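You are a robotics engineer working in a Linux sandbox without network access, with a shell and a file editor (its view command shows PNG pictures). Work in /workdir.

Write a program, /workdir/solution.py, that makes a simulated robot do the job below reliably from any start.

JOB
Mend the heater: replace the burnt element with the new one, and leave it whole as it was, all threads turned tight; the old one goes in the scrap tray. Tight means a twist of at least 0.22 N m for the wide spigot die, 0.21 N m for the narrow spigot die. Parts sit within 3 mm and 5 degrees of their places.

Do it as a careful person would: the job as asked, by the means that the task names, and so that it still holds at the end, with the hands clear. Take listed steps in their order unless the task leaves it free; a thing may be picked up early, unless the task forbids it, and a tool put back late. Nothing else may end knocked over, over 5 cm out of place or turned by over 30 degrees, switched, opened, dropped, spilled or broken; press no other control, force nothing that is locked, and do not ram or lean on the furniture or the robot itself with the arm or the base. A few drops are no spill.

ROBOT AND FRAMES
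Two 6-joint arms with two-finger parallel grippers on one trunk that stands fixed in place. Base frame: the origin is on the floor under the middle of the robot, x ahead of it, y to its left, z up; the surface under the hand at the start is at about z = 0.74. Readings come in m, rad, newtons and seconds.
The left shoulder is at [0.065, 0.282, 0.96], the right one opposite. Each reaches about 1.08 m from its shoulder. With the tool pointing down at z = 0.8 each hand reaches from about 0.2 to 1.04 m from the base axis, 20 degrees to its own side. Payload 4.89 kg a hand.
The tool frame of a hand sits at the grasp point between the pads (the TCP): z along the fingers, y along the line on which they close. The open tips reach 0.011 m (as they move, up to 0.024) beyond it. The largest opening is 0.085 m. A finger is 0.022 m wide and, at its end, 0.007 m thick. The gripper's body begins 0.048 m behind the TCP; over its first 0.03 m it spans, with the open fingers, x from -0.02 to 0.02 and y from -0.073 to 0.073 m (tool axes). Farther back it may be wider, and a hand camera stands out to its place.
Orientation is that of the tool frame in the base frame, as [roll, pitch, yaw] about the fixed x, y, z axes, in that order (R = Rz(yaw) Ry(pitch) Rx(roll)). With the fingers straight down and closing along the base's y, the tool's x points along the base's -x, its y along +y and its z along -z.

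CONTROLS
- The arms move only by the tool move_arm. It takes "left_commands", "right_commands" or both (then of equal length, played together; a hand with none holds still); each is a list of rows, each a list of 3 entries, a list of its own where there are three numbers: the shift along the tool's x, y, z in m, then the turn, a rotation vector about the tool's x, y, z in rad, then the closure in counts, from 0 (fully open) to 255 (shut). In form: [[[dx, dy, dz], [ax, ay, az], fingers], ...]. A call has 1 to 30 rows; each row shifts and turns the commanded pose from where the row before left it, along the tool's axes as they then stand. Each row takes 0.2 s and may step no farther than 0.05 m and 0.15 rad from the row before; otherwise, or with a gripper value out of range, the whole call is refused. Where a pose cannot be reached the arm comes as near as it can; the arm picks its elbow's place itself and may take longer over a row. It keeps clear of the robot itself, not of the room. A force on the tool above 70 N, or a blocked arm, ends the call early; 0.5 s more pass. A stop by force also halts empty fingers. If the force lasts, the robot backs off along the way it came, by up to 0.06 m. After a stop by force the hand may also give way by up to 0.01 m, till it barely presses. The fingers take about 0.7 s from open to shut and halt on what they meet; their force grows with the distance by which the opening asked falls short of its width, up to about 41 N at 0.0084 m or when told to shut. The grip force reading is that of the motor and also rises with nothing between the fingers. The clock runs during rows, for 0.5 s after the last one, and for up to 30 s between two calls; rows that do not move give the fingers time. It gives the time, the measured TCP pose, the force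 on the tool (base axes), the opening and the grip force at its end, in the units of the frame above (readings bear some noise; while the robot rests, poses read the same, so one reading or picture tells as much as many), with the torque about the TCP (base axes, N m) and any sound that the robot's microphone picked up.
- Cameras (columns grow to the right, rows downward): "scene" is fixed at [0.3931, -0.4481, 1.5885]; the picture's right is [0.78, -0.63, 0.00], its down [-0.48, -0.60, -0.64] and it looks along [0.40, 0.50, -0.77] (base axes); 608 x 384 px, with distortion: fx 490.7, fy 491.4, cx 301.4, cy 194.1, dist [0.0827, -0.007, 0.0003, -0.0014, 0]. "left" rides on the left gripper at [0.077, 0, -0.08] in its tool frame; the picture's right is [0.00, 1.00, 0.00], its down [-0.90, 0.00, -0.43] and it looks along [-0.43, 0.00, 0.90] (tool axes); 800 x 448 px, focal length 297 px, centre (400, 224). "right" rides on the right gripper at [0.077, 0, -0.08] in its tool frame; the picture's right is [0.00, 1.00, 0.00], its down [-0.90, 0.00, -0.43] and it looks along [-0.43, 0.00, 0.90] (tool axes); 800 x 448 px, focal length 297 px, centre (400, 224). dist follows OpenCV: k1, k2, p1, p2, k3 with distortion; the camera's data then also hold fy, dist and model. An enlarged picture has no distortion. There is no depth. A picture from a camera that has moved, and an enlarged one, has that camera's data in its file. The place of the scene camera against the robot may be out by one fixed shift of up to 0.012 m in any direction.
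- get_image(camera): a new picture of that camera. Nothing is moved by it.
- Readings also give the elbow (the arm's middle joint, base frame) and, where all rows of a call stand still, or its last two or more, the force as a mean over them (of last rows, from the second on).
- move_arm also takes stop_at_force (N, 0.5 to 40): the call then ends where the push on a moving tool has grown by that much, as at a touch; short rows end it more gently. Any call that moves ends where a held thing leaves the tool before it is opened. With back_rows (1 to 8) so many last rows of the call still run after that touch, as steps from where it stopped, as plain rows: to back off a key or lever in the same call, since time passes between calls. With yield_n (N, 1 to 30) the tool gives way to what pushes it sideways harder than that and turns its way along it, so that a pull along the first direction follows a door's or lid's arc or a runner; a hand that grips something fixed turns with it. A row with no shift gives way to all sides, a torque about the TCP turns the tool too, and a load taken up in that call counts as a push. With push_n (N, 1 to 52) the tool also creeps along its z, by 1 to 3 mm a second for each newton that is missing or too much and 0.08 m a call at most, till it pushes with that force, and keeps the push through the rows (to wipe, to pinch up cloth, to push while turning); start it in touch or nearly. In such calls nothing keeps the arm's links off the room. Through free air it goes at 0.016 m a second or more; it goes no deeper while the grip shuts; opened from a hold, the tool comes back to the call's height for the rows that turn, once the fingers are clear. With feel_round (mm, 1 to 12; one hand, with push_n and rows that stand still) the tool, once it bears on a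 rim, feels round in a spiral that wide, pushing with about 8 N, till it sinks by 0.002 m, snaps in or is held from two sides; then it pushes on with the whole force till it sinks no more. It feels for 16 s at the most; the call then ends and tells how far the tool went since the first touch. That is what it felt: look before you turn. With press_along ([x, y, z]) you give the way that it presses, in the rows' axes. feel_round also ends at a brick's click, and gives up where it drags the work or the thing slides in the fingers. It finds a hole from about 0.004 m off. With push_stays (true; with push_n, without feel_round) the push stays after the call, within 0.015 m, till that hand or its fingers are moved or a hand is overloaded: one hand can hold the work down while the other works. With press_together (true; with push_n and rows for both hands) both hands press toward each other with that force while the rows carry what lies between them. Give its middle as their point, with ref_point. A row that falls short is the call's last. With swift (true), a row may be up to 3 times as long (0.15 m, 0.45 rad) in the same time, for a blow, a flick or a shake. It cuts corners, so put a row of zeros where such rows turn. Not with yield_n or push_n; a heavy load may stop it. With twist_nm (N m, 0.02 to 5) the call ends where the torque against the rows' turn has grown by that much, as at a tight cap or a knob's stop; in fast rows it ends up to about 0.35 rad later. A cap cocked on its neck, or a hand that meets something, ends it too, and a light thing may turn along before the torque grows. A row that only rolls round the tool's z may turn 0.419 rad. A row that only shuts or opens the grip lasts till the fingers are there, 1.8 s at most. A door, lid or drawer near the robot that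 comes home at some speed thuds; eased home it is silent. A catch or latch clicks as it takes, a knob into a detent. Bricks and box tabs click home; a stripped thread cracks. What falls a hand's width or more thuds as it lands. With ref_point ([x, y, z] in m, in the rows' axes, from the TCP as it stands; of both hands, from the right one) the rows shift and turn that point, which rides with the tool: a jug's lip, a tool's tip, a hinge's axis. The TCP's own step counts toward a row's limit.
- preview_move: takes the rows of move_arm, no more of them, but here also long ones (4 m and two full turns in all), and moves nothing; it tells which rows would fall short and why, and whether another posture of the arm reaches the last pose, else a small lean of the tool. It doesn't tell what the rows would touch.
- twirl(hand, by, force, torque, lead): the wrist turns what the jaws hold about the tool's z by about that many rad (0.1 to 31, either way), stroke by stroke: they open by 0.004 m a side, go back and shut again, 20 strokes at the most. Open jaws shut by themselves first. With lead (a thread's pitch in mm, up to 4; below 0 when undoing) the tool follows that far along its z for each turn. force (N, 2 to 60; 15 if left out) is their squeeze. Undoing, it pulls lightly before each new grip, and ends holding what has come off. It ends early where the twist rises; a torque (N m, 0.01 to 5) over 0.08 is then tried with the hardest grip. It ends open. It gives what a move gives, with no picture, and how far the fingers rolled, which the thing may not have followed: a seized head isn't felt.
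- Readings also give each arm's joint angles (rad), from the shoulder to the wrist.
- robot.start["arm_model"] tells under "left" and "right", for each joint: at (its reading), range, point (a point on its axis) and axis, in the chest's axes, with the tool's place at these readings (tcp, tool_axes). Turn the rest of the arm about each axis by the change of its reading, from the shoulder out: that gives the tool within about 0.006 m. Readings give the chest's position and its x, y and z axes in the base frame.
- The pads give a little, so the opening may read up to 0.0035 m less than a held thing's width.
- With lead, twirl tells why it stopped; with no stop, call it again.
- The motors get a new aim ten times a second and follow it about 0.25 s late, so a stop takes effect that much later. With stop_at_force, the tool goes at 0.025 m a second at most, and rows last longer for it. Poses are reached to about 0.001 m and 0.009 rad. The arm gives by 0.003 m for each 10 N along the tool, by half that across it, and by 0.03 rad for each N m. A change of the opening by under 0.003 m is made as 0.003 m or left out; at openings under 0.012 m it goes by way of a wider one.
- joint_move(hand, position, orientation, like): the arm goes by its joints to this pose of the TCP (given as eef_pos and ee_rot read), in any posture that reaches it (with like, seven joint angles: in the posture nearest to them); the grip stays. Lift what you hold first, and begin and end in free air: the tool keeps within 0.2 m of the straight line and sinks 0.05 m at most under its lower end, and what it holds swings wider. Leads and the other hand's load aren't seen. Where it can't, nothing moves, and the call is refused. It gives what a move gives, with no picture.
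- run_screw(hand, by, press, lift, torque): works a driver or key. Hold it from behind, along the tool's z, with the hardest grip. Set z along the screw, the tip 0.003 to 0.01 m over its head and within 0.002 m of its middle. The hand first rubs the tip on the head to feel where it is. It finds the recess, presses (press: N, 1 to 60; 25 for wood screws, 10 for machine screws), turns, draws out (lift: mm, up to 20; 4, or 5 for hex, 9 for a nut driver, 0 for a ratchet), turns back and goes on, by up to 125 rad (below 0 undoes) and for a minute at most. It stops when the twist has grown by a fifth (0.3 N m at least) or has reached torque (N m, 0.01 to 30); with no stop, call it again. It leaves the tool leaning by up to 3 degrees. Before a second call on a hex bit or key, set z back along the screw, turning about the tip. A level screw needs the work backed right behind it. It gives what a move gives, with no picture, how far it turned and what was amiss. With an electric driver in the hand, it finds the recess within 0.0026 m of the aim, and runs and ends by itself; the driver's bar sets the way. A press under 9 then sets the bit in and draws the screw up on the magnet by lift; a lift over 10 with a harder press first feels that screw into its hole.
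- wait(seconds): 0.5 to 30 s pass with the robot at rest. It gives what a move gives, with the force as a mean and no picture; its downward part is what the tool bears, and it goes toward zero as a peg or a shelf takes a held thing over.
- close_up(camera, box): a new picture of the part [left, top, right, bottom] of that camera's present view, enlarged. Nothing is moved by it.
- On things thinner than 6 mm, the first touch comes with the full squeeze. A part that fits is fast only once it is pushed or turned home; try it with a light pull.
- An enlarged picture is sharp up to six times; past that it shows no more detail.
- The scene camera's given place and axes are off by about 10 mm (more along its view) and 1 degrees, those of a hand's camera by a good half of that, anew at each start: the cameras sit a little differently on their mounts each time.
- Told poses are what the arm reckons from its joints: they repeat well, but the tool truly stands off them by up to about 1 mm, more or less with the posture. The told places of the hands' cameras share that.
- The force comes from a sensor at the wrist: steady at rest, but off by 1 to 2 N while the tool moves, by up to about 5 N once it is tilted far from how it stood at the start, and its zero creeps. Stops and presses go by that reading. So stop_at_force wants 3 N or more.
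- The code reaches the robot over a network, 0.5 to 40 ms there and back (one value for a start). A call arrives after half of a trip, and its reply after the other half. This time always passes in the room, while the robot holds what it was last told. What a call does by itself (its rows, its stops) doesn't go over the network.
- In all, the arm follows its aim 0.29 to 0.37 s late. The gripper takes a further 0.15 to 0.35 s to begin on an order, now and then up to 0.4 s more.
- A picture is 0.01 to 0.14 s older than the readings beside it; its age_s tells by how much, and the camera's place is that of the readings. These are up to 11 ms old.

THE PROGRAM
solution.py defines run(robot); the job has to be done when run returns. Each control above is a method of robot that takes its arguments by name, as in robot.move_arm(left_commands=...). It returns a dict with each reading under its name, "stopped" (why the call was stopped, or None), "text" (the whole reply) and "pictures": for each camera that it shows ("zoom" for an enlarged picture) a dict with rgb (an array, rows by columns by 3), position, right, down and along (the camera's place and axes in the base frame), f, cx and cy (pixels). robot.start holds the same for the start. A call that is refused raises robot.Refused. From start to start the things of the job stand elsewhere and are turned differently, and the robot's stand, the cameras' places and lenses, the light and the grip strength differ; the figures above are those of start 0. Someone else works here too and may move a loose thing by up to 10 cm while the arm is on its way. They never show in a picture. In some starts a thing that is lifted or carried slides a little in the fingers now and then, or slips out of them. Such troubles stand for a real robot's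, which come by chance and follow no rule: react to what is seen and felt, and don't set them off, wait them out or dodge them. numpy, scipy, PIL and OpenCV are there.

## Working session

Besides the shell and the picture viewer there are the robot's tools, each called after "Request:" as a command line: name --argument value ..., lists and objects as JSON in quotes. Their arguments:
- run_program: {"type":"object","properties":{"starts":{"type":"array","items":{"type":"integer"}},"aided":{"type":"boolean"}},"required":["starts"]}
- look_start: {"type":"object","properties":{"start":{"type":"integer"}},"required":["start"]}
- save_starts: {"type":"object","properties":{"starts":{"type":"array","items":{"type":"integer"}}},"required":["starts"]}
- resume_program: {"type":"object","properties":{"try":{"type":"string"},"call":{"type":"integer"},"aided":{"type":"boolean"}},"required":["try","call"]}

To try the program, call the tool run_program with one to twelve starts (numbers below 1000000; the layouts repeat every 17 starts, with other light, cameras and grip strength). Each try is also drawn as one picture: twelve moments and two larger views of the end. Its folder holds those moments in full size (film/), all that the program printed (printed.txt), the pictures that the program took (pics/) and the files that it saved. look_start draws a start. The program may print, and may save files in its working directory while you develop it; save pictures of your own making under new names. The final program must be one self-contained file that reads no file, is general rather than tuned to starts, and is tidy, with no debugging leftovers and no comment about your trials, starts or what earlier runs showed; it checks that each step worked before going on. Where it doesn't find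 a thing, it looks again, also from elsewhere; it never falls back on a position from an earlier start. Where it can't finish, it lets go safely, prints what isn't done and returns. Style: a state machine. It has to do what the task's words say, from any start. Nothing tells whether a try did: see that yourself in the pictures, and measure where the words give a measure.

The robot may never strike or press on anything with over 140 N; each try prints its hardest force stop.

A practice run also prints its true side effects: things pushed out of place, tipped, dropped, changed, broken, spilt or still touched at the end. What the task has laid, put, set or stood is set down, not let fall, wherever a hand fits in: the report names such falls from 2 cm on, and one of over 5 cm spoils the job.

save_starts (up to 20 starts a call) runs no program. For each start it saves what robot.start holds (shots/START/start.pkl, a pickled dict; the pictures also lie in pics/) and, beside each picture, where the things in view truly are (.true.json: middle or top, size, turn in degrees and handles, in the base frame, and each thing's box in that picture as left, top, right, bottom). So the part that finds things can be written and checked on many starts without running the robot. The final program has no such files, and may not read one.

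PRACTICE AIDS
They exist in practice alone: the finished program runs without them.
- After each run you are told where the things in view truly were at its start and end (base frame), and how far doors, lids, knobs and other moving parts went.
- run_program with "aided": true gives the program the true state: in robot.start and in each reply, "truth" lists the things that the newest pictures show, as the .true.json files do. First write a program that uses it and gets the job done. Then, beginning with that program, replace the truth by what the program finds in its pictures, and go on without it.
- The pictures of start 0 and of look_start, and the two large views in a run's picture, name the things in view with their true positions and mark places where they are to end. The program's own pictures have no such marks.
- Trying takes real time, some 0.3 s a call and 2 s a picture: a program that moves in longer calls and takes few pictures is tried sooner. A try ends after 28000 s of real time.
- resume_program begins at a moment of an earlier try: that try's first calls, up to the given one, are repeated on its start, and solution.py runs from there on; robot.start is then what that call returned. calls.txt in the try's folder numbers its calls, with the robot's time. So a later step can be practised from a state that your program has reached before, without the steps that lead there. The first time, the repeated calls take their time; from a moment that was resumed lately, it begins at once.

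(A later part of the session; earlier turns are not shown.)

```bash
cd /workdir; cat dev/p3_vision.py dev/p4_arm.py
```

```text
# ---------------------------------------------------------------- pictures and fitting

def camera_pose(picture):
    axes = np.stack([picture["right"], picture["down"], picture["along"]], 1)
    return pose(picture["position"], Rotation.from_matrix(axes).as_matrix())


class View:
    """One picture of a hand's camera, with the solids that may stand in its way."""

    def __init__(self, picture, mount_error, hand=()):
        self.rgb = picture["rgb"]
        self.picture = picture  #DEV
        self.told = camera_pose(picture)
        self.camera = self.told @ mount_error
        self.focal = picture["f"]
        self.centre = np.array([picture["cx"], picture["cy"]]) - 0.5
        self.hand, self.blinds = list(hand), list(hand)
        self.outlines_only, self.tolerance = False, 0.4 * MM
        self.smooth = cv2.GaussianBlur(np.sqrt(self.rgb.astype(np.float32) + 8) * 16, (0, 0), 0.8)

    def reduced_to(self, colour_test):
        """The same view with no edges but the outlines of one colour."""
        view = copy.copy(self)
        view.outlines_only, view.tolerance = True, 1.2 * MM
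        mask = colour_test(*np.moveaxis(cv2.GaussianBlur(self.rgb.astype(np.float32), (0, 0), 0.7), 2, 0))
        view.smooth = cv2.GaussianBlur(np.dstack([mask * np.float32(80)] * 3), (0, 0), 1.0)
        return view

    @property
    def eye(self):
        return self.camera[:3, 3]

    def project(self, points, camera=None):
        local = apply(inverse(self.camera if camera is None else camera), points)
        return local[..., :2] / np.maximum(local[..., 2:], 1e-3) * self.focal + self.centre

    def inside(self, pixels, margin=3):
        h, w = self.rgb.shape[:2]
        return ((pixels > margin) & (pixels < (w - 1 - margin, h - 1 - margin))).all(-1)

    def sample(self, pixels, image=None):
        pixels = np.clip(pixels, -9, 9000).astype(np.float32)
        return cv2.remap(self.smooth if image is None else image, pixels[..., 0], pixels[..., 1],
                         cv2.INTER_LINEAR, borderMode=cv2.BORDER_REPLICATE)

    def colour(self, points):
        """The median colour at those of the points that are in sight, or None."""
        pixels = self.project(points)
        seen = self.inside(pixels) & ~hidden(points, self.eye, self.blinds, 0)
        return np.median(self.sample(pixels[None, seen], self.rgb)[0], 0) if seen.any() else None


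class Edges:
    """The edge points of a shape that a view shows, and the picture's edges beside them."""

    def __init__(self, view, shape, T, reach):
        eye = apply(inverse(T), view.eye)
        local = shape.seen_from(eye)
        world = apply(T, local)
        pixels = view.project(world)
        keep = ~hidden(local, eye, shape.solids, -0.4 * MM)
        if view.outlines_only:
            keep &= ~hidden(2 * local - eye, eye, shape.solids, -0.4 * MM)
        self.facing = int(keep.sum())
        keep &= view.inside(pixels)
        keep[keep] = ~hidden(world[keep], view.eye, view.blinds, 1.5 * MM)
        self.view, self.local, self.pixels = view, local[keep], pixels[keep]
        self.count = int(keep.sum())
        self.keep = keep  #DEV
        if self.count == 0:
            return
        world = world[keep]
        along = unit(view.project(world + shape.tangents[keep] @ T[:3, :3].T * 1e-4) - self.pixels)
        self.normals = np.c_[along[:, 1], -along[:, 0]]
        self.scale = view.focal / apply(inverse(view.camera), world)[:, 2]
        self._search(along, reach)

    def _search(self, along, reach):
        span = math.ceil(reach * np.median(self.scale)) + 2
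        steps = np.arange(-span - 1, span + 1.25, 0.5)
        line = self.pixels[:, None] + steps[None, :, None] * self.normals[:, None]
        before, middle, after = (self.view.sample(line + k * along[:, None]) for k in (-1.2, 0, 1.2))
        profile = (before + middle + after) / 3
        slope = np.linalg.norm(profile[:, 2:] - profile[:, :-2], axis=2)
        slant = np.linalg.norm(after - before, axis=2)[:, 1:-1] / 2.4
        left, peak, right = slope[:, :-2], slope[:, 1:-1], slope[:, 2:]
        is_peak = (peak >= left) & (peak > right) & (peak > 2.0) & (slant[:, 1:-1] < 0.5 * peak + 1.0)
        where = steps[2:-2] + 0.25 * (right - left) / np.maximum(2 * peak - left - right, 1e-6) * is_peak
        strength = is_peak * peak ** 2 / (peak ** 2 + 6.0 ** 2)
        near = np.exp(-2.0 * (where / (reach * self.scale[:, None] + 1.5)) ** 2)
        best = (strength * near * peak ** 0.25).argmax(1)
        rows = np.arange(self.count)
        self.found = where[rows, best]
        self.strength = strength[rows, best]

    def support(self):
        """The share of the edges that the picture bears out, in the direction where it is least."""
        hits = self.strength * (np.abs(self.found) < 0.7 + self.view.tolerance * self.scale)
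        expected = self.normals.T @ self.normals + 0.5 * np.eye(2)
        return np.linalg.eigvals(np.linalg.solve(expected, self.normals.T * hits @ self.normals)).real.min()

    def misses(self, T, camera):
        """How far the found edges lie from the shape's, in pixels."""
        shift = self.view.project(apply(T, self.local), camera) - self.pixels
        return self.found - (shift * self.normals).sum(1)


class Fit:
    """Fits a shape's pose to the edges in some views, and on request the camera's mount too.

    The spread says how far the pose may be from the guess, as six standard deviations in the axes
    of the pivot, which is a frame on the shape. The share says how much of the shape is in sight,
    the quality how much of that the pictures bear out.
    """

    def __init__(self, shape, guess, views, spread, reach, pivot=ORIGIN, mount_spread=(), start=None):
        self.shape, self.guess, self.views, self.pivot = shape, guess, views, pivot
        self.spread = np.r_[spread, mount_spread]
        self.x = np.zeros(len(self.spread)) if start is None else start
        self.mount_guess = inverse(views[0].told) @ views[0].camera
        finest = 1.5 * views[0].tolerance
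        while reach > finest:
            self._improve(reach)
            reach *= 0.7
        for _ in range(2):
            self._improve(finest)
        self.pose = self._pose(self.x)
        edges = self._edges(finest)
        self.quality = sum(e.support() for e in edges) / len(views)
        self.share = sum(e.count / e.facing for e in edges) / len(views)

    def _pose(self, x):
        return self.guess @ self.pivot @ nudge(x[:6]) @ inverse(self.pivot)

    def _mount(self, x):
        return self.mount_guess @ nudge(x[6:]) if len(x) > 6 else self.mount_guess

    def _edges(self, reach):
        self.mount_error = self._mount(self.x)
        for view in self.views:
            view.camera = view.told @ self.mount_error
        edges = (Edges(view, self.shape, self._pose(self.x), reach) for view in self.views)
        return [e for e in edges if e.count]

    def _improve(self, reach):
        edges = self._edges(reach)
        if not edges:
            return

        def misses(x):
            T, mount = self._pose(x), self._mount(x)
            return np.concatenate([e.misses(T, e.view.told @ mount) for e in edges])

        scale = np.concatenate([e.scale for e in edges])
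        strength = np.concatenate([e.strength for e in edges])
        r = misses(self.x)
        J = np.stack([(r - misses(self.x + 1e-6 * d)) / 1e-6 for d in np.eye(len(self.x))], 1)
        noise, width = 1.0 + 0.5 * MM * scale, 0.4 + 0.35 * reach * scale
        prior, step = self.spread ** -2.0, np.zeros(len(self.x))
        for _ in range(5):
            weight = strength / noise ** 2 / (1 + ((r - J @ step) / width) ** 2) ** 2
            step = np.linalg.solve(J.T @ (J * weight[:, None]) + np.diag(prior),
                                   J.T @ (weight * r) - prior * self.x)
        self.x = self.x + step


def thorough_fit(shape, guess, views, spread, reach, pivot):
    """The best of several fits from slightly different starts, since glints can mislead one."""
    fits = [Fit(shape, guess, views, spread, reach, pivot)]
    if 0.2 < fits[0].quality < 0.85:
        kicks = np.minimum(spread, [(0, 1.5 * MM, 0, 0, 0, 0), (0, 3 * MM, 0, 0, 0, 0), (0, 0, 0, 0, 0, 0.025)])
        starts = [np.zeros(6)] + [fits[0].x + side * kick for kick in np.unique(kicks, axis=0) for side in (-1, 1)]
        fits += [Fit(shape, guess, views, spread, 2 * MM, pivot, start=start) for start in starts]
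    return max(fits, key=lambda fit: fit.quality + 0.02 * (fit is fits[0]))


def edge_maps(view, xs, ys, z):
    """How strongly the level plane at z shows an edge near each grid point, for 8 directions."""
    cell = xs[1] - xs[0]
    grid = np.stack([*np.meshgrid(xs, ys), np.full((len(ys), len(xs)), z)], -1)
    pixels = view.project(grid)
    blur = 0.3 * cell * view.focal / np.linalg.norm(view.eye - grid.mean((0, 1)))
    flat = view.sample(pixels, cv2.GaussianBlur(view.smooth, (0, 0), max(blur, 0.3)))
    gx, gy = (cv2.Sobel(flat, cv2.CV_32F, *d) / 4 for d in ((1, 0), (0, 1)))
    slopes = [np.linalg.norm(gy * math.cos(a) - gx * math.sin(a), axis=2) for a in np.arange(8) * math.pi / 8]
    maps = []
    for k in range(8):
        clear = np.maximum(slopes[k] - 1.2 * slopes[(k + 4) % 8], 0) ** 2
        near = cv2.dilate(clear / (clear + 12.0 ** 2), np.ones((3, 3)))
        maps.append(np.where(view.inside(pixels), near - 0.6 * cv2.blur(near, (13, 13)), 0.1).astype(np.float32))
    return np.array(maps)


def top_edges(shape, count):
    """Some of the edge points that show from anywhere above, with their directions."""
    middle = shape.points.mean(0)
    keep = np.abs(shape.tangents[:, 2]) < 0.9
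    for side in (X, Y, -X, -Y):
        eye = middle + Z + 0.3 * side
        keep &= ~hidden(shape.seen_from(eye), eye, shape.solids, -0.4 * MM)
    chosen = np.random.default_rng(0).permutation(np.flatnonzero(keep))[:count]
    return shape.seen_from(middle + Z)[chosen], shape.tangents[chosen]


def search(views, shape, centre, radius, yaws, lies):
    """The likeliest poses of a shape within a radius of the centre, the best first.

    Each is one of the lies, put at the centre's level and turned by a yaw in the given range.
    """
    cell, middle = 2 * MM, shape.points.mean(0)
    pad = math.ceil((np.linalg.norm(shape.points - middle, axis=1) + np.abs(shape.radii)).max() / cell) + 1
    n = math.ceil(radius / cell)
    xs, ys = (c + np.arange(-n - pad, n + pad + 1) * cell for c in centre[:2])
    eye = np.mean([view.eye for view in views], 0)

    @functools.lru_cache(maxsize=None)
    def maps(level):
        return np.mean([edge_maps(view, xs, ys, centre[2] + level * cell) for view in views], 0)

    found = []
    for lie in lies:
        lie = moved(lie, -apply(lie, middle) * (1, 1, 0))
        points, tangents = top_edges(Shape().join(shape, lie), 90)
        planes = [maps(round(z / cell)) for z in points[:, 2]]
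        size = np.linalg.norm(points[:, :2], axis=1).max()
        best, best_yaw = np.full((2, 2 * n + 1, 2 * n + 1), -1e9, np.float32)
        for yaw in np.linspace(*yaws, 1 + math.ceil((yaws[1] - yaws[0]) * size / (2.5 * cell))):
            spots, ways = points @ rot(Z, yaw).T, tangents @ rot(Z, yaw).T
            sight = spots + centre - eye
            ways = ways - sight * ways[:, 2:] / sight[:, 2:]
            ways = np.round(np.arctan2(ways[:, 1], ways[:, 0]) * 8 / math.pi).astype(int) % 8
            spots = np.round(spots / cell).astype(int) + pad
            score = sum(plane[w, j:j + 2 * n + 1, i:i + 2 * n + 1]
                        for plane, w, (i, j, _) in zip(planes, ways.tolist(), spots.tolist())) / len(points)
            best_yaw[score > best] = yaw
            best = np.maximum(best, score)
        for j, i in np.argwhere((best == cv2.dilate(best, np.ones((5, 5)))) & (best > 0.2)):
            found.append((best[j, i], (xs[i + pad], ys[j + pad], centre[2], float(best_yaw[j, i])), lie))
    return (flat_pose(*place) @ lie for _, place, lie in sorted(found, key=lambda peak: -peak[0]))


# ---------------------------------------------------------------- an arm

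def lean_and_yaw(T):
    """Splits a tool's orientation into its lean from straight down and its yaw before leaning."""
    lean = swing(-Z, T[:3, 2])
    return lean, heading(rot(lean, -1) @ T[:3, :3] @ DOWN)


def even_steps(count):
    """Fractions of a way, with a soft start and end, no step of which exceeds 1 / count."""
    speeds = np.ones(max(1, math.ceil(count))) if count <= 1 else np.r_[0.5, np.ones(math.ceil(count - 1)), 0.5]
    return np.cumsum(speeds) / speeds.sum()


class Arm:
    def __init__(self, robot, side):
        self.robot, self.side = robot, side
        start, model = robot.start, robot.start["arm_model"][side]
        chest = pose(start["chest position"], np.array(start["chest axes"]).T)
        self.home = np.array(model["at"])
        self.limits = np.array(model["range"])
        self.pivots = apply(chest, model["point"])
        self.axes = np.array(model["axis"]) @ chest[:3, :3].T
        self.home_tool = chest @ pose(model["tcp"], np.array(model["tool_axes"]).T)
        self.wrist_sense = np.sign(self.axes[-1] @ self.home_tool[:3, 2])
        self.rest = pose((0.52, math.copysign(0.36, self.pivots[0, 1]), 1.03), DOWN)
        self.has_heard_snap = False
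        self.read(start)
        self.closure = 0
        self.first_picture = start["pictures"][side]
        self.mount = inverse(self.tool) @ camera_pose(self.first_picture)
        self.mount_error = ORIGIN
        self.heater_level = None
        self.held = None
        self.grip = None

    def read(self, reply):
        def get(name):
            return np.array(reply[f"{self.side}_{name}"], float)

        self.tool = pose(get("eef_pos"), Rotation.from_euler("xyz", get("ee_rot")).as_matrix())
        self.force, self.torque = get("contact_force"), get("ft_torque")
        self.gap, self.wrist = float(get("finger_gap")), get("joint angles")[-1]
        self.has_heard_snap |= "snap" in reply["text"].partition("heard:")[2].partition("\n")[0]
        self.text = reply["text"]  #DEV

    @property
    def position(self):
        return self.tool[:3, 3]

    @property
    def is_shut(self):
        return self.gap < 6 * MM

    @property
    def has_lost_part(self):
        return self.held is not None and self.is_shut

    # -- reach

    def chain(self, joints):
        """The tool's pose at these joint angles, with a point on each joint's axis and the axes."""
        T, pivots, axes = ORIGIN, [], []
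        for pivot, axis, angle in zip(self.pivots, self.axes, joints - self.home):
            pivots.append(apply(T, pivot))
            axes.append(T[:3, :3] @ axis)
            T = T @ turned(ORIGIN, rot(axis, angle), pivot)
        return T @ self.home_tool, np.array(pivots), np.array(axes)

    def joints_for(self, goal):
        """The joint angles for a tool pose, or None where it is out of comfortable reach."""
        joints = self.home.copy()
        for _ in range(40):
            T, pivots, axes = self.chain(joints)
            miss = np.r_[goal[:3, 3] - T[:3, 3], rotvec(goal[:3, :3] @ T[:3, :3].T)]
            if np.linalg.norm(miss) < 1e-4:
                joints[-1] = wrap(joints[-1])
                spare = np.minimum(joints - self.limits[:, 0], self.limits[:, 1] - joints)
                return joints if (spare[self.axes.any(1)] > 0.11).all() else None
            J = np.c_[np.cross(axes, T[:3, 3] - pivots), axes].T
            step = J.T @ np.linalg.solve(J @ J.T + 1e-5 * np.eye(6), miss)
            joints += step / max(1.0, np.abs(step[:-1]).max() / 0.4)
        return None

    def reaches(self, goal, solids=()):
        """Whether the tool can have this pose while elbow and wrist keep off the solids."""
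        joints = self.joints_for(goal)
        return joints is not None and clearance(self.chain(joints)[1][-4:-1], solids) > 0.085

    def way_to(self, start, goal, wrist, wrist_then):
        """The poses between two poses as a function of the fraction, and the angle turned."""
        (lean, yaw), (lean_then, yaw_then) = lean_and_yaw(start), lean_and_yaw(goal)
        by_wrist = -self.wrist_sense * (wrist_then - wrist)
        turn = by_wrist + wrap(yaw_then - yaw - by_wrist)

        def between(s):
            R = rot(lean + s * (lean_then - lean), 1) @ facing_down(yaw + s * turn)
            return pose(start[:3, 3] + s * (goal[:3, 3] - start[:3, 3]), R)

        return between, abs(turn) + np.linalg.norm(lean_then - lean)

    def path_through(self, stops):
        """Poses a row apart from the tool's pose through the stops, or None if one is out of reach."""
        step, turn_step = (0.025, 0.12) if self.held else (0.045, 0.145)
        path, wrist = [self.tool], self.wrist
        for stop in stops:
            joints = self.joints_for(stop)
            if joints is None:
                return None
            between, angle = self.way_to(path[-1], stop, wrist, joints[-1])
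            count = max(distance(path[-1], stop) / step, angle / turn_step)
            if count > 0.01:
                path += [between(s) for s in even_steps(count)]
            wrist = joints[-1]
        return path

    def body(self, gap=None):
        return hand_shape(round((self.gap if gap is None else gap) / MM))

    def outline(self):
        """Points of the hand and of what it holds, in the tool frame."""
        points = self.body().points[::2]
        if self.held:
            points = np.vstack([points, apply(self.grip, self.held.outline)])
        return points

    # -- moves

    def send(self, steps, **options):
        """Plays rows, given as 6-vectors. Returns whether the robot ended them early."""
        rows = [[[float(v) for v in s[:3]], [float(v) for v in s[3:]], self.closure] for s in steps]
        for first in range(0, len(rows), 30):
            reply = self.robot.move_arm(**{f"{self.side}_commands": rows[first:first + 30]}, **options)
            self.read(reply)
            if self.has_lost_part:
                raise Trouble(f"the {self.held.name} has slipped out of the fingers")
            if reply["stopped"]:
                return True
        return False

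    def wait(self):
        self.read(self.robot.wait(seconds=1))

    def follow(self, path):
        if self.send([offset(a, b) for a, b in zip(path, path[1:])] + [np.zeros(6)]):
            raise Trouble(f"the {self.side} hand was stopped on its way")
        if distance(self.tool, path[-1]) > 0.012:
            raise Trouble(f"the {self.side} hand has not arrived")

    def line_to(self, goal, step):
        """Rows for a short straight way."""
        miss = offset(self.tool, goal)
        count = max(np.linalg.norm(miss[:3]) / step, np.linalg.norm(miss[3:]) / (4 * step))
        path = [self.tool] + [self.tool @ nudge(miss * s) for s in even_steps(count)]
        return [offset(a, b) for a, b in zip(path, path[1:])]

    def settle(self, goal):
        """Brings the tool exactly to a pose close by."""
        for _ in range(3):
            miss = offset(self.tool, goal)
            if np.linalg.norm(miss[:3]) < 0.25 * MM and np.linalg.norm(miss[3:]) < 0.003:
                return
            self.send(self.line_to(goal, 0.012))

    def shift(self, vector, step=0.012, **options):
        count = max(1, math.ceil(np.linalg.norm(vector) / step))
        return self.send([np.r_[self.tool[:3, :3].T @ vector / count, 0, 0, 0]] * count, **options)

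    def approach(self, point, slowly):
        """Moves the tool to a point, the last stretch slowly. Returns whether it met something."""
        way = (point - self.position) @ self.tool[:3, :3]
        length = np.linalg.norm(way)
        slowly = min(slowly, length)
        steps = []
        for stretch, step in ((length - slowly, 4.5 * MM), (slowly, 1.2 * MM)):
            count = math.ceil(stretch / step)
            steps += [np.r_[unit(way) * stretch / count, 0, 0, 0] for _ in range(count)]
        return self.send(steps, stop_at_force=4)

    def lower(self, height, slowly):
        return self.approach(np.array([*self.position[:2], height]), slowly)

    def bear_down(self, force, zero):
        """Presses down step by step, till the force is reached or something snaps home."""
        self.has_heard_snap = False
        for _ in range(14):
            missing = force - (self.force[2] - zero)
            if missing < 1.5 or self.has_heard_snap:
                break
            self.shift(-Z * min(missing * 0.45 * MM, 4 * MM), step=2 * MM)

    def feel_round(self):
        """Lets a part that bears on a rim feel round for its hole and sink in."""
        down = [float(v) for v in -self.tool[2, :3]]
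        self.send([np.zeros(6)] * 3, push_n=8, feel_round=3, press_along=down)

    def room_to_roll(self, direction):
        """How far the wrist can still roll about the tool's z in this direction."""
        return self.limits[-1, 1] - 0.1 - direction * self.wrist_sense * self.wrist

    def roll(self, angle, pitch=0.0, step=0.41, **options):
        count = max(1, math.ceil(abs(angle) / step))
        return self.send([np.array([0, 0, pitch / (2 * math.pi), 0, 0, 1]) * angle / count] * count, **options)

    def set_gap(self, gap):
        closure = round(float(np.interp(gap, GAPS, CLOSURES)))
        if closure != self.closure:
            self.closure = closure
            self.send([np.zeros(6)])

    def let_go(self, gap):
        self.held = None
        self.set_gap(gap)

    # -- pictures

    def picture(self, points=None):
        """A view of the hand's camera; with points, enlarged to show just them."""
        if points is None:
            picture = self.robot.get_image(camera=self.side)["pictures"][self.side]
        else:
            picture = self.robot.close_up(camera=self.side, box=self.frame_for(points))["pictures"]["zoom"]
        return self.view_of(picture)

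    def view_of(self, picture):
        return View(picture, self.mount_error, self.body().solids_at(self.tool)[:6])

    def frame_for(self, points):
        plain = self.first_picture
        size = np.array(plain["rgb"].shape[1::-1], float)
        local = apply(inverse(self.tool @ self.mount @ self.mount_error), points)
        pixels = local[:, :2] / np.maximum(local[:, 2:], 0.02) * plain["f"] + (plain["cx"], plain["cy"])
        low, high = np.clip(pixels.min(0), 0, size), np.clip(pixels.max(0), 0, size)
        frame = size * np.clip(((high - low + 36) / size).max(), 0.25, 1.0)
        corner = np.clip((low + high - frame) / 2, 0, size - frame)
        return [round(v) for v in (*corner, *(corner + frame))]
```

```bash
cd /workdir; cat dev/p5_bench.py
```

```text
# ---------------------------------------------------------------- the things on the bench

TABLE_LEVEL = 0.74
BOARD_THICKNESS = 10 * MM
FIXTURE_HEIGHT = 30 * MM
BOARD = np.array([(-368, -175), (372, 155)]) * MM
STUD_TOP = 34 * MM
TRAY_FLOOR = 4 * MM
TRAY_INSIDE = np.array([103, 43]) * MM
CARRY_HEIGHT = 35 * MM

ANY_YAW = (-math.pi, math.pi)
HALF_TURN = (0, math.pi)

# How far a pose may be from its guess: x, y, z in m and the turns about them in rad.
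LEVEL = (6e-3, 6e-3, 0.7e-3, 2e-3, 2e-3, 0.1)
ROUGH = (8e-3, 8e-3, 5e-3, 0.015, 0.015, 0.1)
ASKEW = (6e-3, 6e-3, 6e-3, 0.1, 0.1, 0.1)
IN_FIXTURE = (2e-3, 2e-3, 1e-5, 1e-4, 1e-4, 0.02)
ON_SEAT = (1e-3, 1e-3, 3e-3, 0.01, 0.02, 0.02)
IN_GRIP = (0.5e-3, 0.5e-3, 0.3e-3, 4e-3, 4e-3, 0.01)
BETWEEN_PADS = (3e-3, 1e-3, 1e-3, 4e-3, 4e-3, 0.01)
SLID = (4e-3, 1e-3, 4e-3, 0.02, 0.1, 0.03)
MOUNT = (6e-3, 6e-3, 6e-3, 0.012, 0.012, 0.012)

GOOD_FIT = 0.42
SURE_FIT = 0.5

# The tool's pose in a part's frame, the widths of the part and of the open fingers there, how far
# the tool backs off to be clear of the part, its lean and yaw in degrees, and its drawbacks.
Grasp = collections.namedtuple("Grasp", "tool width opening backing lean yaw cost")


def is_orange(r, g, b):
    return r > 1.08 * g and g > 1.3 * b


def is_red(r, g, b):
    return r > 1.45 * np.maximum(g, b) + 6


def is_dark(r, g, b):
    return max(r, g, b) < 130


def is_brown(r, g, b):
    return r > 1.3 * b and b < 130


def is_pale(r, g, b):
    return min(r, g, b) > 90 and r < 1.5 * b


def is_plain(r, g, b):
    return r < 1.6 * b


def is_any(r, g, b):
    return True


def patch(x, y, z):
    """Nine points of a level face that spans these half lengths, at this height, in mm."""
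    return np.array([(i * x, j * y, z) for i in (-1, 0, 1) for j in (-1, 0, 1)]) * MM


class Thing:
    """Something that can be found by its shape and by the colour of a patch on it.

    Its pose is None while it is not known. A thing with HALF_TURN yaws looks the same from both ends.
    """

    def __init__(self, name, shape, face, colour_test, yaws=ANY_YAW):
        self.name, self.shape, self.face, self.colour_test, self.yaws = name, shape, face, colour_test, yaws
        self.pose = self.last_pose = None

    def looks_right(self, view, T):
        colour = view.colour(apply(T, self.face))
        return colour is not None and self.colour_test(*colour)

    def corners(self, T=None):
        return apply(self.pose if T is None else T, self.shape.corners)

    def lose(self):
        self.pose, self.last_pose = None, self.pose

    def find(self, T):
        """Takes on a measured pose, keeping the ends as they were if they look the same."""
        last = self.last_pose if self.pose is None else self.pose
        turned_round = self.yaws == HALF_TURN and last is not None and np.trace(last[:3, :2].T @ T[:3, :2]) < 0
        self.pose = T @ flat_pose(0, 0, 0, math.pi) if turned_round else T


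class Part(Thing):
    """A part of the heater, with the hand that usually takes it and its seat. Lengths are in mm.

    The widths tell, for the tool's yaws in degrees, how wide it is between the fingers. These take
    it at one of the grip_xs, with their tips tip_level above its underside.
    """

    threaded = False

    def __init__(self, name, shape, face, colour_test, yaws, side, seat, widths, tip_level, grip_xs=(0,),
                 stands_proud=0):
        super().__init__(name, shape, face, colour_test, yaws)
        self.side, self.seat, self.stands_proud = side, pose(np.array(seat) * MM), stands_proud * MM
        self.outline = np.vstack([shape.corners, shape.points[::4]])
        self.size = np.ptp(shape.corners, axis=0)
        self.topples = bool(self.size[0] < 3 * self.size[2])
        self.grasps = list(self.make_grasps(widths, tip_level, grip_xs))
        self.mounted = self.fastened = True
        self.finished = False

    def make_grasps(self, widths, tip_level, grip_xs):
        leans = (0, 10, -10, 20, -20, 30, -30, 60, -60) + self.topples * (180, 150, -150, 120, -120)
        for lean, yaw, x, higher, play in itertools.product(leans, widths, grip_xs, (0, 3), (13, 7)):
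            R = rot(Z, math.radians(yaw)) @ rot(Y, math.radians(lean)) @ DOWN
            width, level = widths[yaw] * MM, (tip_level + higher + 11) * MM
            pads = np.array([x * MM, 0, level if abs(lean) < 90 else self.size[2] - level])
            tool = pose(pads + R[:, 2] * (11 * MM - tip_reach(width)), R)
            backing = tip_reach(width) - apply(inverse(tool), self.shape.corners)[:, 2].min() + 8 * MM
            cost = abs(lean) + 3 * higher + 3 * (13 - play) + abs(x - grip_xs[0]) + 3 * (widths[0] - widths[yaw])
            yield Grasp(tool, width, width + play * MM, backing, lean, yaw, cost)

    def lies(self):
        """How it can be put down: upright or, on the way there, on its side."""
        return [self.shape.resting(rot(Y, angle)) for angle in (0, math.pi / 2)[:1 + self.topples]]

    def tumbles(self):
        """The tilts and heights in which it may have come to rest after a fall."""
        length, width, _ = self.size
        pitches, rolls = (np.linspace(-most, most, 1 + 2 * round(most / min(0.3, 0.02 / size)))
                          for most, size in ((math.pi / 2, length), (math.pi, width)))
        tilts = [rot(Y, pitch) @ rot(X, roll) for pitch in pitches for roll in rolls[1:]]
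        return [moved(self.shape.resting(R), Z * height) for R in tilts if self.topples or R[2, 2] > 0.25
                for height in np.linspace(-0.01, 0.06, 8)]


class Die(Part):
    """A round part that screws onto a stud."""

    threaded = True

    def __init__(self, name, radius, colour_test, x):
        super().__init__(name, die_shape(radius), patch(radius / 3, radius / 3, 27), colour_test, HALF_TURN, "left",
                         seat=(x, 0, 24), widths=dict.fromkeys((0, 45, -45, 90, -90, 135, -135, 180), 2 * radius + 1),
                         tip_level=12, stands_proud=5)

    def find(self, T):
        """Takes on a measured pose, turned about the die's axis so that its y is level."""
        x, y, z = T[:3, 2]
        towards = rot(Z, math.atan2(y, x))
        R = towards @ rot(Y, math.atan2(math.hypot(x, y), z))
        self.pose = pose(T[:3, 3], R @ towards.T if z > 0.98 else R)


class Bench:
    """What is known of the things and where they are."""

    def __init__(self, arms):
        self.arms = arms
        self.wide = Die("wide die", 19.55, is_orange, 0)
        self.narrow = Die("narrow die", 14.55, is_dark, STUD_PITCH)
        self.shield = Part("heat shield", shield_shape(), patch(10, 15, 22), is_plain, HALF_TURN, "right",
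                           seat=(-67.8, 0, 7.2), widths={0: 56, 180: 56, 90: 52, -90: 52}, tip_level=8.5,
                           stands_proud=1.5)
        self.plate = Part("flat plate", plate_shape(), patch(30, 12, 10) + X * 0.01, is_plain, ANY_YAW, "left",
                          seat=(0, 0, 14), widths={180: 48.4, 0: 48.4}, tip_level=2, grip_xs=(20, -5, 45))
        self.burnt, self.new = (
            Part(name, element_shape(), patch(4, 12, 22), test, ANY_YAW, "right",
                 seat=(-68, 0, 6), widths={180: 40, 0: 40}, tip_level=10)
            for name, test in (("burnt element", is_brown), ("new element", is_pale)))
        self.new.mounted = self.new.fastened = False
        self.parts = [self.burnt, self.new, self.plate, self.shield, self.wide, self.narrow]
        self.tray = Thing("scrap tray", tray_shape(), patch(85, 30, 4), is_red, HALF_TURN)
        self.leaflet = Thing("leaflet", leaflet_shape(), patch(0, 200, 5), is_plain)
        self.heater = Thing("heater", None, patch(9, 9, 54), is_orange)
        self.grooved = grooved_shape()
        self.fixture = Shape().prism(box(-112, 80, -38, 38), -30, 9)
        self.ground = Shape().prism(box(*BOARD.T.ravel() / MM), -50, -30).prism(box(-900, 900, -900, 900), -900, -40)
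        self.no_go = []
        self.update_heater()

    def update_heater(self, T=None):
        """Brings the heater's shape, and the poses of the parts on it, up to date."""
        heater = self.heater
        heater.pose = heater.pose if T is None else T
        heater.shape = Shape().join(self.grooved, ORIGIN)
        heater.colour_test = is_orange if self.wide.mounted else is_any
        for part in self.parts:
            if part.mounted:
                proud = Z * (0 if part.fastened else part.stands_proud)
                heater.shape.join(part.shape, moved(part.seat, proud))
                part.pose = None if heater.pose is None else moved(self.seat_of(part), proud)

    def mark(self, part, mounted, fastened=False):
        part.mounted, part.fastened = mounted, fastened
        self.update_heater()

    def seat_of(self, part):
        T = self.heater.pose @ part.seat
        return pose(T[:3, 3]) if part.threaded else T

    @property
    def mat_level(self):
        return self.heater.pose[2, 3] - FIXTURE_HEIGHT

    def carry_level(self, part, T):
        """How high the part's underside must be lifted from this pose before it is carried."""
        low = part.corners(T)[:, 2].min()
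        over_studs = self.heater.pose[2, 3] + STUD_TOP + 6 * MM
        return max(over_studs if low > self.heater.pose[2, 3] else self.mat_level + CARRY_HEIGHT, low + 0.012)

    def lifted(self, part, T):
        return moved(T, Z * (self.carry_level(part, T) - part.corners(T)[:, 2].min()))

    def solids(self, but=()):
        """The solids of all things whose places are known, apart from those named and those held."""
        held = [arm.held for arm in self.arms]
        solids = [s for thing in self.parts + [self.tray, self.leaflet]
                  if thing.pose is not None and thing not in but and thing not in held
                  for s in thing.shape.solids_at(thing.pose)]
        if self.heater.pose is not None and self.heater not in but:
            solids += self.grooved.solids_at(self.heater.pose) + self.fixture.solids_at(self.heater.pose)
        return solids

    def floor(self):
        """The solids of the board and the table."""
        return [] if self.heater.pose is None else self.ground.solids_at(self.heater.pose)

    # -- judging

    def is_on_seat(self, part, T, proud=0.0):
        """Whether the pose is that of the part's seat, or above it by no more than proud."""
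        miss = offset(self.seat_of(part), T)
        miss[2] -= np.clip(miss[2], 0, proud)
        return np.linalg.norm(miss[:3]) < 2.3 * MM and np.linalg.norm(miss[3:]) < 0.045

    def is_in_tray(self, part):
        corners = apply(inverse(self.tray.pose), part.corners())
        return (np.abs(corners[:, :2]) < TRAY_INSIDE).all() and corners[:, 2].max() < TRAY_FLOOR + part.size[2] + 4 * MM

    def lies_well(self, part):
        """Whether a loose part stands upright on the board or table, and touches nothing else."""
        return (part.pose[2, 2] > 0.99 and part.corners()[:, 2].min() < self.mat_level + 2.5 * MM
                and clearance(apply(part.pose, part.outline), self.solids(but=[part])) > 2 * MM)

    # -- measuring

    def view_for(self, view, thing):
        """The view made ready for measuring one thing: the others may hide parts of it."""
        view = view.reduced_to(thing.colour_test) if thing is self.tray else copy.copy(view)
        but = [thing, self.heater] + [p for p in self.parts if p.mounted and thing is self.heater]
        view.blinds = view.hand + self.solids(but)
        for arm in self.arms:
            if arm.held not in (None, thing):
                view.blinds += arm.held.shape.solids_at(arm.tool @ arm.grip)
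        return view

    def fit(self, views, thing, *tries, reach=4 * MM, pivot=ORIGIN):
        """The best sound fit from (guess, spread) pairs, or None. A later pair must fit clearly better."""
        views, best = [self.view_for(view, thing) for view in views], None
        for guess, spread in tries:
            fit = thorough_fit(thing.shape, guess, views, spread, reach, pivot)
            note_fit(views, thing, guess, spread, fit)  #DEV
            if best is None or fit.quality > best.quality + 0.06:
                best = fit
            if best.quality > 0.8:
                break
        return best if best.quality > GOOD_FIT and best.share > 0.3 else None

    def fit_loose(self, views, thing, guess):
        """Fits a thing that lies flat on the table, the board or the tray's floor, or in some other way."""
        flats = [flat_pose(*guess[:2, 3], self.mat_level + step, heading(guess))
                 for step in (-BOARD_THICKNESS, 0, TRAY_FLOOR)]
        tries = [(flat, LEVEL) for flat in flats if guess[2, 2] > 0.99 and distance(flat, guess) < 2 * MM]
        fit = self.fit(views, thing, *tries, (guess, ASKEW), reach=5 * MM)
        return fit if fit and self.is_plausible(views, thing, fit.pose) else None

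    def is_plausible(self, views, thing, T):
        """Whether a loose thing at this pose has its own colour, and cuts into nothing."""
        colours = [self.view_for(view, thing).colour(apply(T, thing.face)) for view in views]
        matches = [thing.colour_test(*colour) for colour in colours if colour is not None]
        others = self.solids(but=[thing, self.heater, self.leaflet]) + self.floor()
        return (any(matches) or not matches) and clearance(apply(T, thing.shape.points), others) > -3 * MM

    def spot(self, views, thing, centre, radius, spread=None, lies=(ORIGIN,)):
        """The best fit of a thing anywhere within a radius of the centre, or None."""
        ready, tried, fits = [self.view_for(view, thing) for view in views], [], []
        for T in itertools.islice(search(ready, thing.shape, np.array(centre), radius, thing.yaws, lies), 3000):
            points = apply(T, thing.shape.points[::10])
            if (not any(thing.looks_right(view, T) for view in ready)
                    or any(np.linalg.norm(points - other, axis=1).max() < 0.012 for other in tried)):
                continue
            tried.append(points)
            fit = self.fit(views, thing, (T, spread), reach=5 * MM) if spread else self.fit_loose(views, thing, T)
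            if fit and fit.share > 0.45:
                fits.append(fit)
            if len(tried) > 4 + math.sqrt(len(lies)) or fits and fits[-1].quality > 0.7:
                break
        return max(fits, key=lambda fit: fit.quality, default=None)

    # -- planning

    def obstacles_for(self, arm):
        other = next(a for a in self.arms if a is not arm)
        return self.solids() + self.floor() + other.body().solids_at(other.tool)

    def travel(self, arm, goal):
        """Moves the tool to a pose by a short way that keeps well clear of everything."""
        solids, outline = self.obstacles_for(arm), arm.outline()

        def room(T):
            return clearance(apply(T, outline), solids)

        least = min(4 * MM, room(arm.tool), room(goal)) - 1 * MM
        best, best_cost = None, math.inf
        for length, stops in sorted(routes(arm.tool, goal), key=lambda route: route[0]):
            path = arm.path_through(stops) if length < best_cost else None
            if path is None:
                continue
            poses = [a @ nudge(offset(a, b) * s) for a, b in zip(path, path[1:]) for s in (1 / 3, 2 / 3, 1)]
            rooms = np.array([room(T) for T in poses] + [1.0])
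            cost = length + 2.0 * np.maximum(0.016 - rooms, 0).sum()
            if rooms.min() > least and cost < best_cost:
                best, best_cost = path, cost
        if best is None:
            raise Trouble(f"the {arm.side} hand has no clear way")
        arm.follow(best)

    def vantage(self, arm, T, target):
        """The pose, or one drawn back towards the arm's shoulder, that is clear and within reach."""
        back = unit((arm.pivots[0] - target) * (1, 1, 0))
        solids, outline = self.obstacles_for(arm), arm.outline()
        for shift, lean in ((0, 0), (20, 0), (40, 0), (40, 10), (40, 20), (40, 30), (40, 40)):
            drawn = moved(turned(T, rot(np.cross(Z, back), math.radians(lean)), target), back * shift * MM)
            if clearance(apply(drawn, outline), solids) > 0.012 and arm.reaches(drawn):
                return drawn
        raise Trouble(f"the {arm.side} hand cannot get a view")

    def can_work(self, arm, part, place, grasp):
        """Whether the hand fits round the part at this place, and can come and go with and without it."""
        tool = place @ grasp.tool
        if tool[2, 2] > -0.42:
            return False
        before, hand = tool @ pose(-Z * grasp.backing), arm.body(grasp.opening).points
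        points = np.vstack([apply(tool, hand), apply(before, hand), apply(tool, arm.body(grasp.width).points)])
        leaflet = self.leaflet.shape.solids_at(self.leaflet.pose)
        return (clearance(points, self.solids(but=[part]) + self.floor()) > 0.5 * MM
                and clearance(points, leaflet) > 0.012
                and clearance(apply(grasp.tool, hand), part.shape.solids) > 0.5 * MM
                and all(arm.reaches(T, self.floor() + leaflet)
                        for T in (tool, before, self.lifted(part, place) @ grasp.tool)))

    def free_spots(self, part, lie):
        """Poses for the part on the bare board, the handiest first."""
        solids = self.solids(but=[part]) + self.no_go
        grid = itertools.product(np.arange(-0.30, 0.27, 0.015), np.arange(-0.12, 0.135, 0.015), [-FIXTURE_HEIGHT])
        shoulder = next(arm.pivots[0] for arm in self.arms if arm.side == part.side)
        places = sorted(apply(self.heater.pose, list(grid)),
                        key=lambda place: np.linalg.norm(place - part.pose[:3, 3]) + 0.4 * np.abs(place - shoulder).sum())
        for turn in np.radians((0, 90, -90, 180, 45, -45, 135, -135)):
            spots = []
            for place in places:
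                T = flat_pose(*place, heading(part.pose) + turn) @ lie
                if any(distance(T, spot) < 0.04 for spot in spots):
                    continue
                points = apply(T, part.outline)
                on_board = apply(inverse(self.heater.pose), points)[:, :2]
                if (((on_board > BOARD[0] + 0.02) & (on_board < BOARD[1] - 0.02)).all()
                        and clearance(points, solids) > 0.035):
                    spots.append(T)
            yield from spots

    def tray_spots(self, part):
        middle = (part.shape.corners.min(0) + part.shape.corners.max(0)) * (0.5, 0.5, 0)
        floor = self.tray.pose[:3, 3] + Z * TRAY_FLOOR
        return [flat_pose(*floor, heading(self.tray.pose) + yaw) @ pose(-middle) for yaw in HALF_TURN]


def slides_in_fingers():
    """Ways in which a part may have slid and swung between the pads, in the tool frame."""
    for pitch, x, z in itertools.product((0, 0.15, -0.15, 0.3, -0.3), (0, 7, -7), (0, 7)):
        yield moved(turned(ORIGIN, rot(Y, pitch), Z * 0.015), np.array([x, 0, z]) * MM)


def routes(start, goal):
    """Ways from pose to pose, as their lengths and stops: straight, or up, across and down."""
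    top = max(start[2, 3], goal[2, 3])
    ways = [[goal]]
    for rise in (0, 0.012, 0.025, 0.045, 0.075, 0.12):
        up, over = (moved(T, Z * (top + rise - T[2, 3])) for T in (start, goal))
        near_up, near_over = moved(up, -X * 0.1), moved(over, -X * 0.1)
        ways += [[up, over, goal], [up, goal], [over, goal], [up, near_up, near_over, over, goal]]
    for stops in ways:
        places = np.array([T[:3, 3] for T in [start] + stops])
        yield np.linalg.norm(np.diff(places, axis=0), axis=1).sum(), stops
```

```bash
cd /workdir; sed -n 1,330p dev/p6_job.py
```

```text
# ---------------------------------------------------------------- the job

THREAD_PITCH = 1.25 * MM
THREAD_TURNS = 4
TIGHT_TWIST = 0.33
PAD_GIVE = 0.6 * MM
HOLD_DOWN_FORCE = 38
CLIP_FORCE = 52
CLEAR_HEIGHT = TABLE_LEVEL + 0.13
MOST_TROUBLES = 25
MOST_MOVES = 60

State = enum.Enum("State", "SURVEY CALIBRATE FIND_LEAFLET TAKE_STOCK CHOOSE PLAN SIGHT AIM TAKE UNSCREW UNCLIP "
                           "LIFT SET_DOWN SEAT SCREW TIGHTEN CLIP VERIFY CHECK RECOVER GIVE_UP END")
Goal = enum.Enum("Goal", "MAT TRAY HEATER")


class Job:
    """The state machine. Each state is a method that returns the next state or raises Trouble.

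    One part at a time is taken to a goal: the mat, the scrap tray or its seat on the heater.
    """

    def __init__(self, robot):
        self.left, self.right = self.arms = [Arm(robot, "left"), Arm(robot, "right")]
        self.bench = Bench(self.arms)
        self.arm = self.right
        self.part = self.goal = self.grasp = self.place = None
        self.sighted = False
        self.moves = 0
        self.troubles = []
        self.zero = self.zero_twist = 0.0

    def run(self, state=State.SURVEY):
        while state is not State.END:
            note_state(self, state)  #DEV
            try:
                state = getattr(self, state.name.lower())()
            except (Trouble, self.arm.robot.Refused) as trouble:
                print(f"{state.name}: {trouble}")
                self.troubles.append(self.grasp and self.manner(self.arm, self.grasp))
                state = State.RECOVER if len(self.troubles) < MOST_TROUBLES else State.GIVE_UP

    # -- looking

    def other(self, arm):
        return self.left if arm is self.right else self.right

    def send_to_rest(self, arm):
        if distance(arm.tool, arm.rest) > 0.03:
            self.bench.travel(arm, arm.rest)

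    def go(self, arm, goal):
        self.send_to_rest(self.other(arm))
        self.bench.travel(arm, goal)

    def look_from(self, arm, tool, target, points=None):
        """Takes a picture from this tool pose or, if that cannot be had, from one drawn back."""
        self.send_to_rest(self.other(arm))
        self.bench.travel(arm, self.bench.vantage(arm, tool, target))
        return arm.picture(points)

    def look_closely(self, arm, thing, T, tool):
        """Two enlarged views, side by side, from above a thing at pose T, with the yaw of the tool pose."""
        corners = thing.corners(T)
        low, high = corners.min(0), corners.max(0)
        top = np.array([*(low + high)[:2] / 2, high[2]])
        above = pose(top + Z * (0.045 + 0.3 * np.linalg.norm(high - low)), facing_down(lean_and_yaw(tool)[1]))
        aside = above[:3, 1] * math.copysign(0.04, above[:3, 1] @ (arm.pivots[0] - top))
        return [self.look_from(arm, moved(above, shift), top, corners) for shift in (aside, 0)]

    def measure(self, arm, thing, tool):
        """Measures a loose thing where it should be. If it is not there, it counts as lost."""
        fit = self.bench.fit_loose(self.look_closely(arm, thing, thing.pose, tool), thing, thing.pose)
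        if fit:
            thing.find(fit.pose)
        else:
            thing.lose()
        return fit is not None

    def measure_heater(self, arm, tool):
        bench, heater = self.bench, self.bench.heater
        view = self.look_from(arm, tool, np.array([*tool[:2, 3], heater.pose[2, 3]]), heater.corners())
        guess = flat_pose(*heater.pose[:2, 3], arm.heater_level, heading(heater.pose))
        fit = (bench.fit([view], heater, (guess, IN_FIXTURE), reach=3 * MM)
               or bench.spot([view], heater, guess[:3, 3], 0.03, IN_FIXTURE))
        if fit is None:
            raise Trouble("the heater does not look as it should")
        bench.update_heater(fit.pose)

    def sightings(self, thing):
        """Looks for a loose thing, first where it was lost, then all over the bench; yields what may be it."""
        bench = self.bench
        spots = list(apply(bench.heater.pose, [(-0.25, -0.03, 0), (-0.25, -0.17, 0), (0, 0.1, 0), (0.25, -0.03, 0),
                                               (-0.25, 0.14, 0), (0.25, 0.14, 0), (0, -0.12, 0)]))
        was_lost = thing.last_pose is not None
        if was_lost:
            spots.insert(0, thing.corners(thing.last_pose).mean(0))
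        for x, y, _ in spots:
            spot, views = np.array([x, y, bench.mat_level]), []
            arm = min(self.arms, key=lambda a: np.linalg.norm(a.pivots[0] - spot) - 0.1 * (a is self.arm))
            arm.set_gap(GAPS[-1])
            for yaw in np.radians((0, 80, -80)):
                try:
                    views.append(self.look_from(arm, pose(spot + Z * 0.18, facing_down(yaw)), spot))
                except Trouble:
                    continue
                yield arm, bench.spot(views[-1:], thing, spot, 0.22)
            if was_lost and views and thing in bench.parts:
                yield arm, bench.spot(views, thing, spot, 0.1, lies=thing.tumbles())

    def hunt(self, thing):
        """Finds a loose thing: each sighting gets a close look, till one leaves no doubt."""
        best = None
        for arm, fit in self.sightings(thing):
            try:
                fit = fit and self.bench.fit_loose(self.look_closely(arm, thing, fit.pose, arm.tool), thing, fit.pose)
            except Trouble:
                continue
            if fit and (best is None or fit.quality > best.quality):
                best = fit
            if best and best.quality > SURE_FIT:
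                break
        if best is None:
            raise Trouble(f"the {thing.name} is not to be found")
        thing.find(best.pose)

    # -- getting to know the bench

    def survey(self):
        """Finds the heater. The board lies round it, and the leaflet stands behind the board."""
        bench, heater = self.bench, self.bench.heater
        level = TABLE_LEVEL + BOARD_THICKNESS + FIXTURE_HEIGHT
        for view in self.overviews():
            fit = bench.spot([view], heater, (0.75, 0, level), 0.4, ROUGH)
            if fit is None:
                continue
            centre = fit.pose[:3, 3]
            over = pose((centre[0] - 0.08, centre[1], 1.06), DOWN)
            view = self.look_from(self.right, over, centre, apply(fit.pose, heater.shape.corners * 1.3))
            fit = bench.spot([view], heater, (*centre[:2], level), 0.04, ROUGH)
            if fit:
                bench.update_heater(flat_pose(*fit.pose[:2, 3], level, heading(fit.pose)))
                behind = flat_pose(0, BOARD[0, 1] - 0.015, TABLE_LEVEL - level, -math.pi / 2)
                bench.leaflet.pose = heater.pose @ behind
                return State.CALIBRATE
        raise Trouble("the heater is not to be found")

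    def overviews(self):
        for arm in self.arms[::-1]:
            yield arm.picture()
        for arm, x, y in ((self.right, 0.65, -0.1), (self.left, 0.72, 0.15), (self.right, 0.5, 0)):
            self.go(arm, pose((x, y, 1.08), rot(Y, -0.2) @ DOWN))
            yield arm.picture()

    def calibrate(self):
        """Finds how each hand's camera really sits, from views of the heater and a touch on it."""
        for arm in self.arms:
            if arm.heater_level is None:
                self.calibrate_arm(arm)
        return State.FIND_LEAFLET

    def calibrate_arm(self, arm):
        bench, heater = self.bench, self.bench.heater
        arm.set_gap(GAPS[-1])
        views, sightings = [], []
        for along, yaw, height in ((0, 90, 95), (-0.045, 0, 140), (0.045, 0, 95), (0, 0, 52), (0, -90, 75)):
            target = apply(heater.pose, (along, 0, 0.03))
            tool = pose(target + Z * height * MM, facing_down(math.radians(yaw)))
            view = self.look_from(arm, tool, target, heater.corners())
            fit = bench.spot([view], heater, heater.pose[:3, 3], 0.03, ROUGH)
            if fit:
                views.append(bench.view_for(view, heater))
                sightings.append(view.project(heater.corners(fit.pose)))
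        if len(views) < 3:
            raise Trouble(f"the {arm.side} camera does not make out the heater")
        T, _ = reconcile(heater, views, sightings)
        bench.update_heater(T)
        level = self.feel_heater_level(arm)
        bench.update_heater(moved(T, Z * (level - T[2, 3])))
        T, mount_error = reconcile(heater, views, sightings)
        for view in views:
            view.camera = view.told @ mount_error
        fit = Fit(heater.shape, T, views, IN_FIXTURE, 2 * MM, mount_spread=MOUNT)
        note_calibration(arm, views, heater, fit)  #DEV
        if fit.quality < GOOD_FIT:
            raise Trouble(f"the views of the {arm.side} camera disagree")
        arm.mount_error, arm.heater_level = fit.mount_error, level
        bench.update_heater(fit.pose)

    def feel_heater_level(self, arm):
        expected = fingertips_on(self.bench.shield if arm is self.right else self.bench.narrow)
        arm.bear_down(7, self.touch(arm, expected))
        level = self.bench.heater.pose[2, 3] + arm.position[2] - expected[2, 3] + PAD_GIVE
        arm.shift(Z * 0.02)
        arm.set_gap(GAPS[-1])
        return level

    def touch(self, arm, tool):
        """Comes down with shut fingers till they bear near this pose. Returns the force's zero."""
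        over = moved(tool, Z * 0.014)
        if arm.position[2] < over[2, 3]:
            arm.shift(Z * (over[2, 3] - arm.position[2]))
        arm.set_gap(0)
        self.bench.travel(arm, over)
        arm.settle(over)
        zero = arm.force[2]
        if not arm.lower(tool[2, 3] - 0.012, 0.024):
            raise Trouble(f"the {arm.side} hand has felt nothing")
        return zero

    def find_leaflet(self):
        """Measures where the leaflet stands, since the hands must keep off it."""
        bench, arm, leaflet = self.bench, self.right, self.bench.leaflet
        foot, back = leaflet.pose[:3, 3], heading(leaflet.pose)
        leaflet.yaws = (back - 0.14, back + 0.14)
        for aside in (-0.04, 0.04, -0.12):
            self.go(arm, pose((foot[0] - 0.24, foot[1] + aside, 1.05), rot(Y, -0.55) @ DOWN))
            fit = bench.spot([arm.picture()], leaflet, foot, 0.1, ROUGH)
            if fit:
                leaflet.find(flat_pose(*fit.pose[:2, 3], foot[2], heading(fit.pose)))
                break
        return State.TAKE_STOCK

    def take_stock(self):
        for thing in [self.bench.tray] + self.bench.parts:
            if thing.pose is None:
                self.hunt(thing)
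        return State.CHOOSE

    # -- choosing a move

    def choose(self):
        """Parts come off from the top down and go on from the bottom up; strays are cleared away first."""
        bench = self.bench
        to_do = [part for part in bench.parts if not part.finished]
        self.moves += 1
        if self.moves > MOST_MOVES:
            return State.GIVE_UP
        if not to_do:
            return State.CHECK
        self.sighted = False
        for part in to_do:
            if not part.mounted and bench.is_on_seat(part, part.pose, part.stands_proud):
                bench.mark(part, mounted=True)
                if part is to_do[0] and part is not bench.burnt:
                    self.part, self.goal = part, Goal.HEATER
                    return State.PLAN if part.threaded else State.CLIP if part is bench.shield else State.VERIFY
        strays = [part for part in to_do if not part.mounted and not bench.lies_well(part)]
        in_the_way = [part for part in to_do if part.mounted] + sorted(strays, key=lambda part: part is self.part)
        self.part = in_the_way[-1] if in_the_way else to_do[0]
        self.goal = Goal.TRAY if self.part is bench.burnt else Goal.MAT if in_the_way else Goal.HEATER
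        return State.PLAN

    def destinations(self):
        """Goals with their places: the part's own goal, and failing that the mat."""
        bench, part = self.bench, self.part
        if self.goal is not Goal.MAT:
            yield self.goal, bench.tray_spots(part) if self.goal is Goal.TRAY else [bench.seat_of(part)]
        for lie in part.lies():
            yield Goal.MAT, list(bench.free_spots(part, lie))

    def manner(self, arm, grasp):
        return self.part, arm, grasp.lean, grasp.yaw

    def suits(self, arm, grasp, goal):
        """Whether the part can be taken in this way, for what is then to be done with it."""
        bench, part = self.bench, self.part
        if part.threaded and grasp.lean and (part.mounted or goal is Goal.HEATER):
            return False
        if part is bench.shield and part.mounted:
            helping = apply(hold_down_pose(bench.heater), arm.body(0).points)
            if clearance(helping, arm.body(grasp.opening).solids_at(part.pose @ grasp.tool)) < 0.012:
                return False
        return bench.can_work(arm, part, part.pose, grasp)

    def plan(self):
        """Chooses a hand, a grasp and a place that all go together; what has failed twice comes later."""
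        bench, part = self.bench, self.part

        def cost(option):
            arm, grasp = option
            return grasp.cost + 25 * (arm.side != part.side) + 50 * (self.troubles.count(self.manner(arm, grasp)) // 2)

        options = sorted(itertools.product(self.arms, part.grasps), key=cost)
        for goal, places in self.destinations():
            for arm, grasp in options:
                for place in places if self.suits(arm, grasp, goal) else ():
                    if bench.can_work(arm, part, place, grasp):
                        self.sighted &= arm is self.arm
                        self.arm, self.grasp, self.goal, self.place = arm, grasp, goal, place
                        return State.AIM if self.sighted or goal is Goal.MAT else State.SIGHT
        raise Trouble(f"no hand can take the {part.name}")

    def sight(self):
        """Looks at the place while the hand is still empty."""
        bench, arm = self.bench, self.arm
        arm.set_gap(GAPS[-1])
        tool = moved(bench.lifted(self.part, self.place) @ self.grasp.tool, Z * 0.02)
        if self.goal is Goal.HEATER:
            self.measure_heater(arm, tool)
        elif not self.measure(arm, bench.tray, pose(rotation=DOWN)):
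            return State.TAKE_STOCK
        self.sighted = True
        return State.PLAN

    # -- taking a part

    def aim(self):
        """A last look at the part before the fingers go round it."""
        arm, part = self.arm, self.part
        arm.set_gap(self.grasp.opening)
        tool = part.pose @ self.grasp.tool
        if part.mounted:
            self.measure_heater(arm, moved(tool, Z * 0.05))
        elif not self.measure(arm, part, tool):
            return State.TAKE_STOCK
        return State.TAKE if self.suits(arm, self.grasp, self.goal) else State.CHOOSE

    def take(self):
        bench, arm, part, grasp = self.bench, self.arm, self.part, self.grasp
        tool = part.pose @ grasp.tool
        before = tool @ pose(-Z * grasp.backing)
        bench.travel(arm, before)
        arm.settle(before)
        if not part.mounted and self.see_in_place(4 * MM) is None:
            part.lose()
            return State.TAKE_STOCK
```

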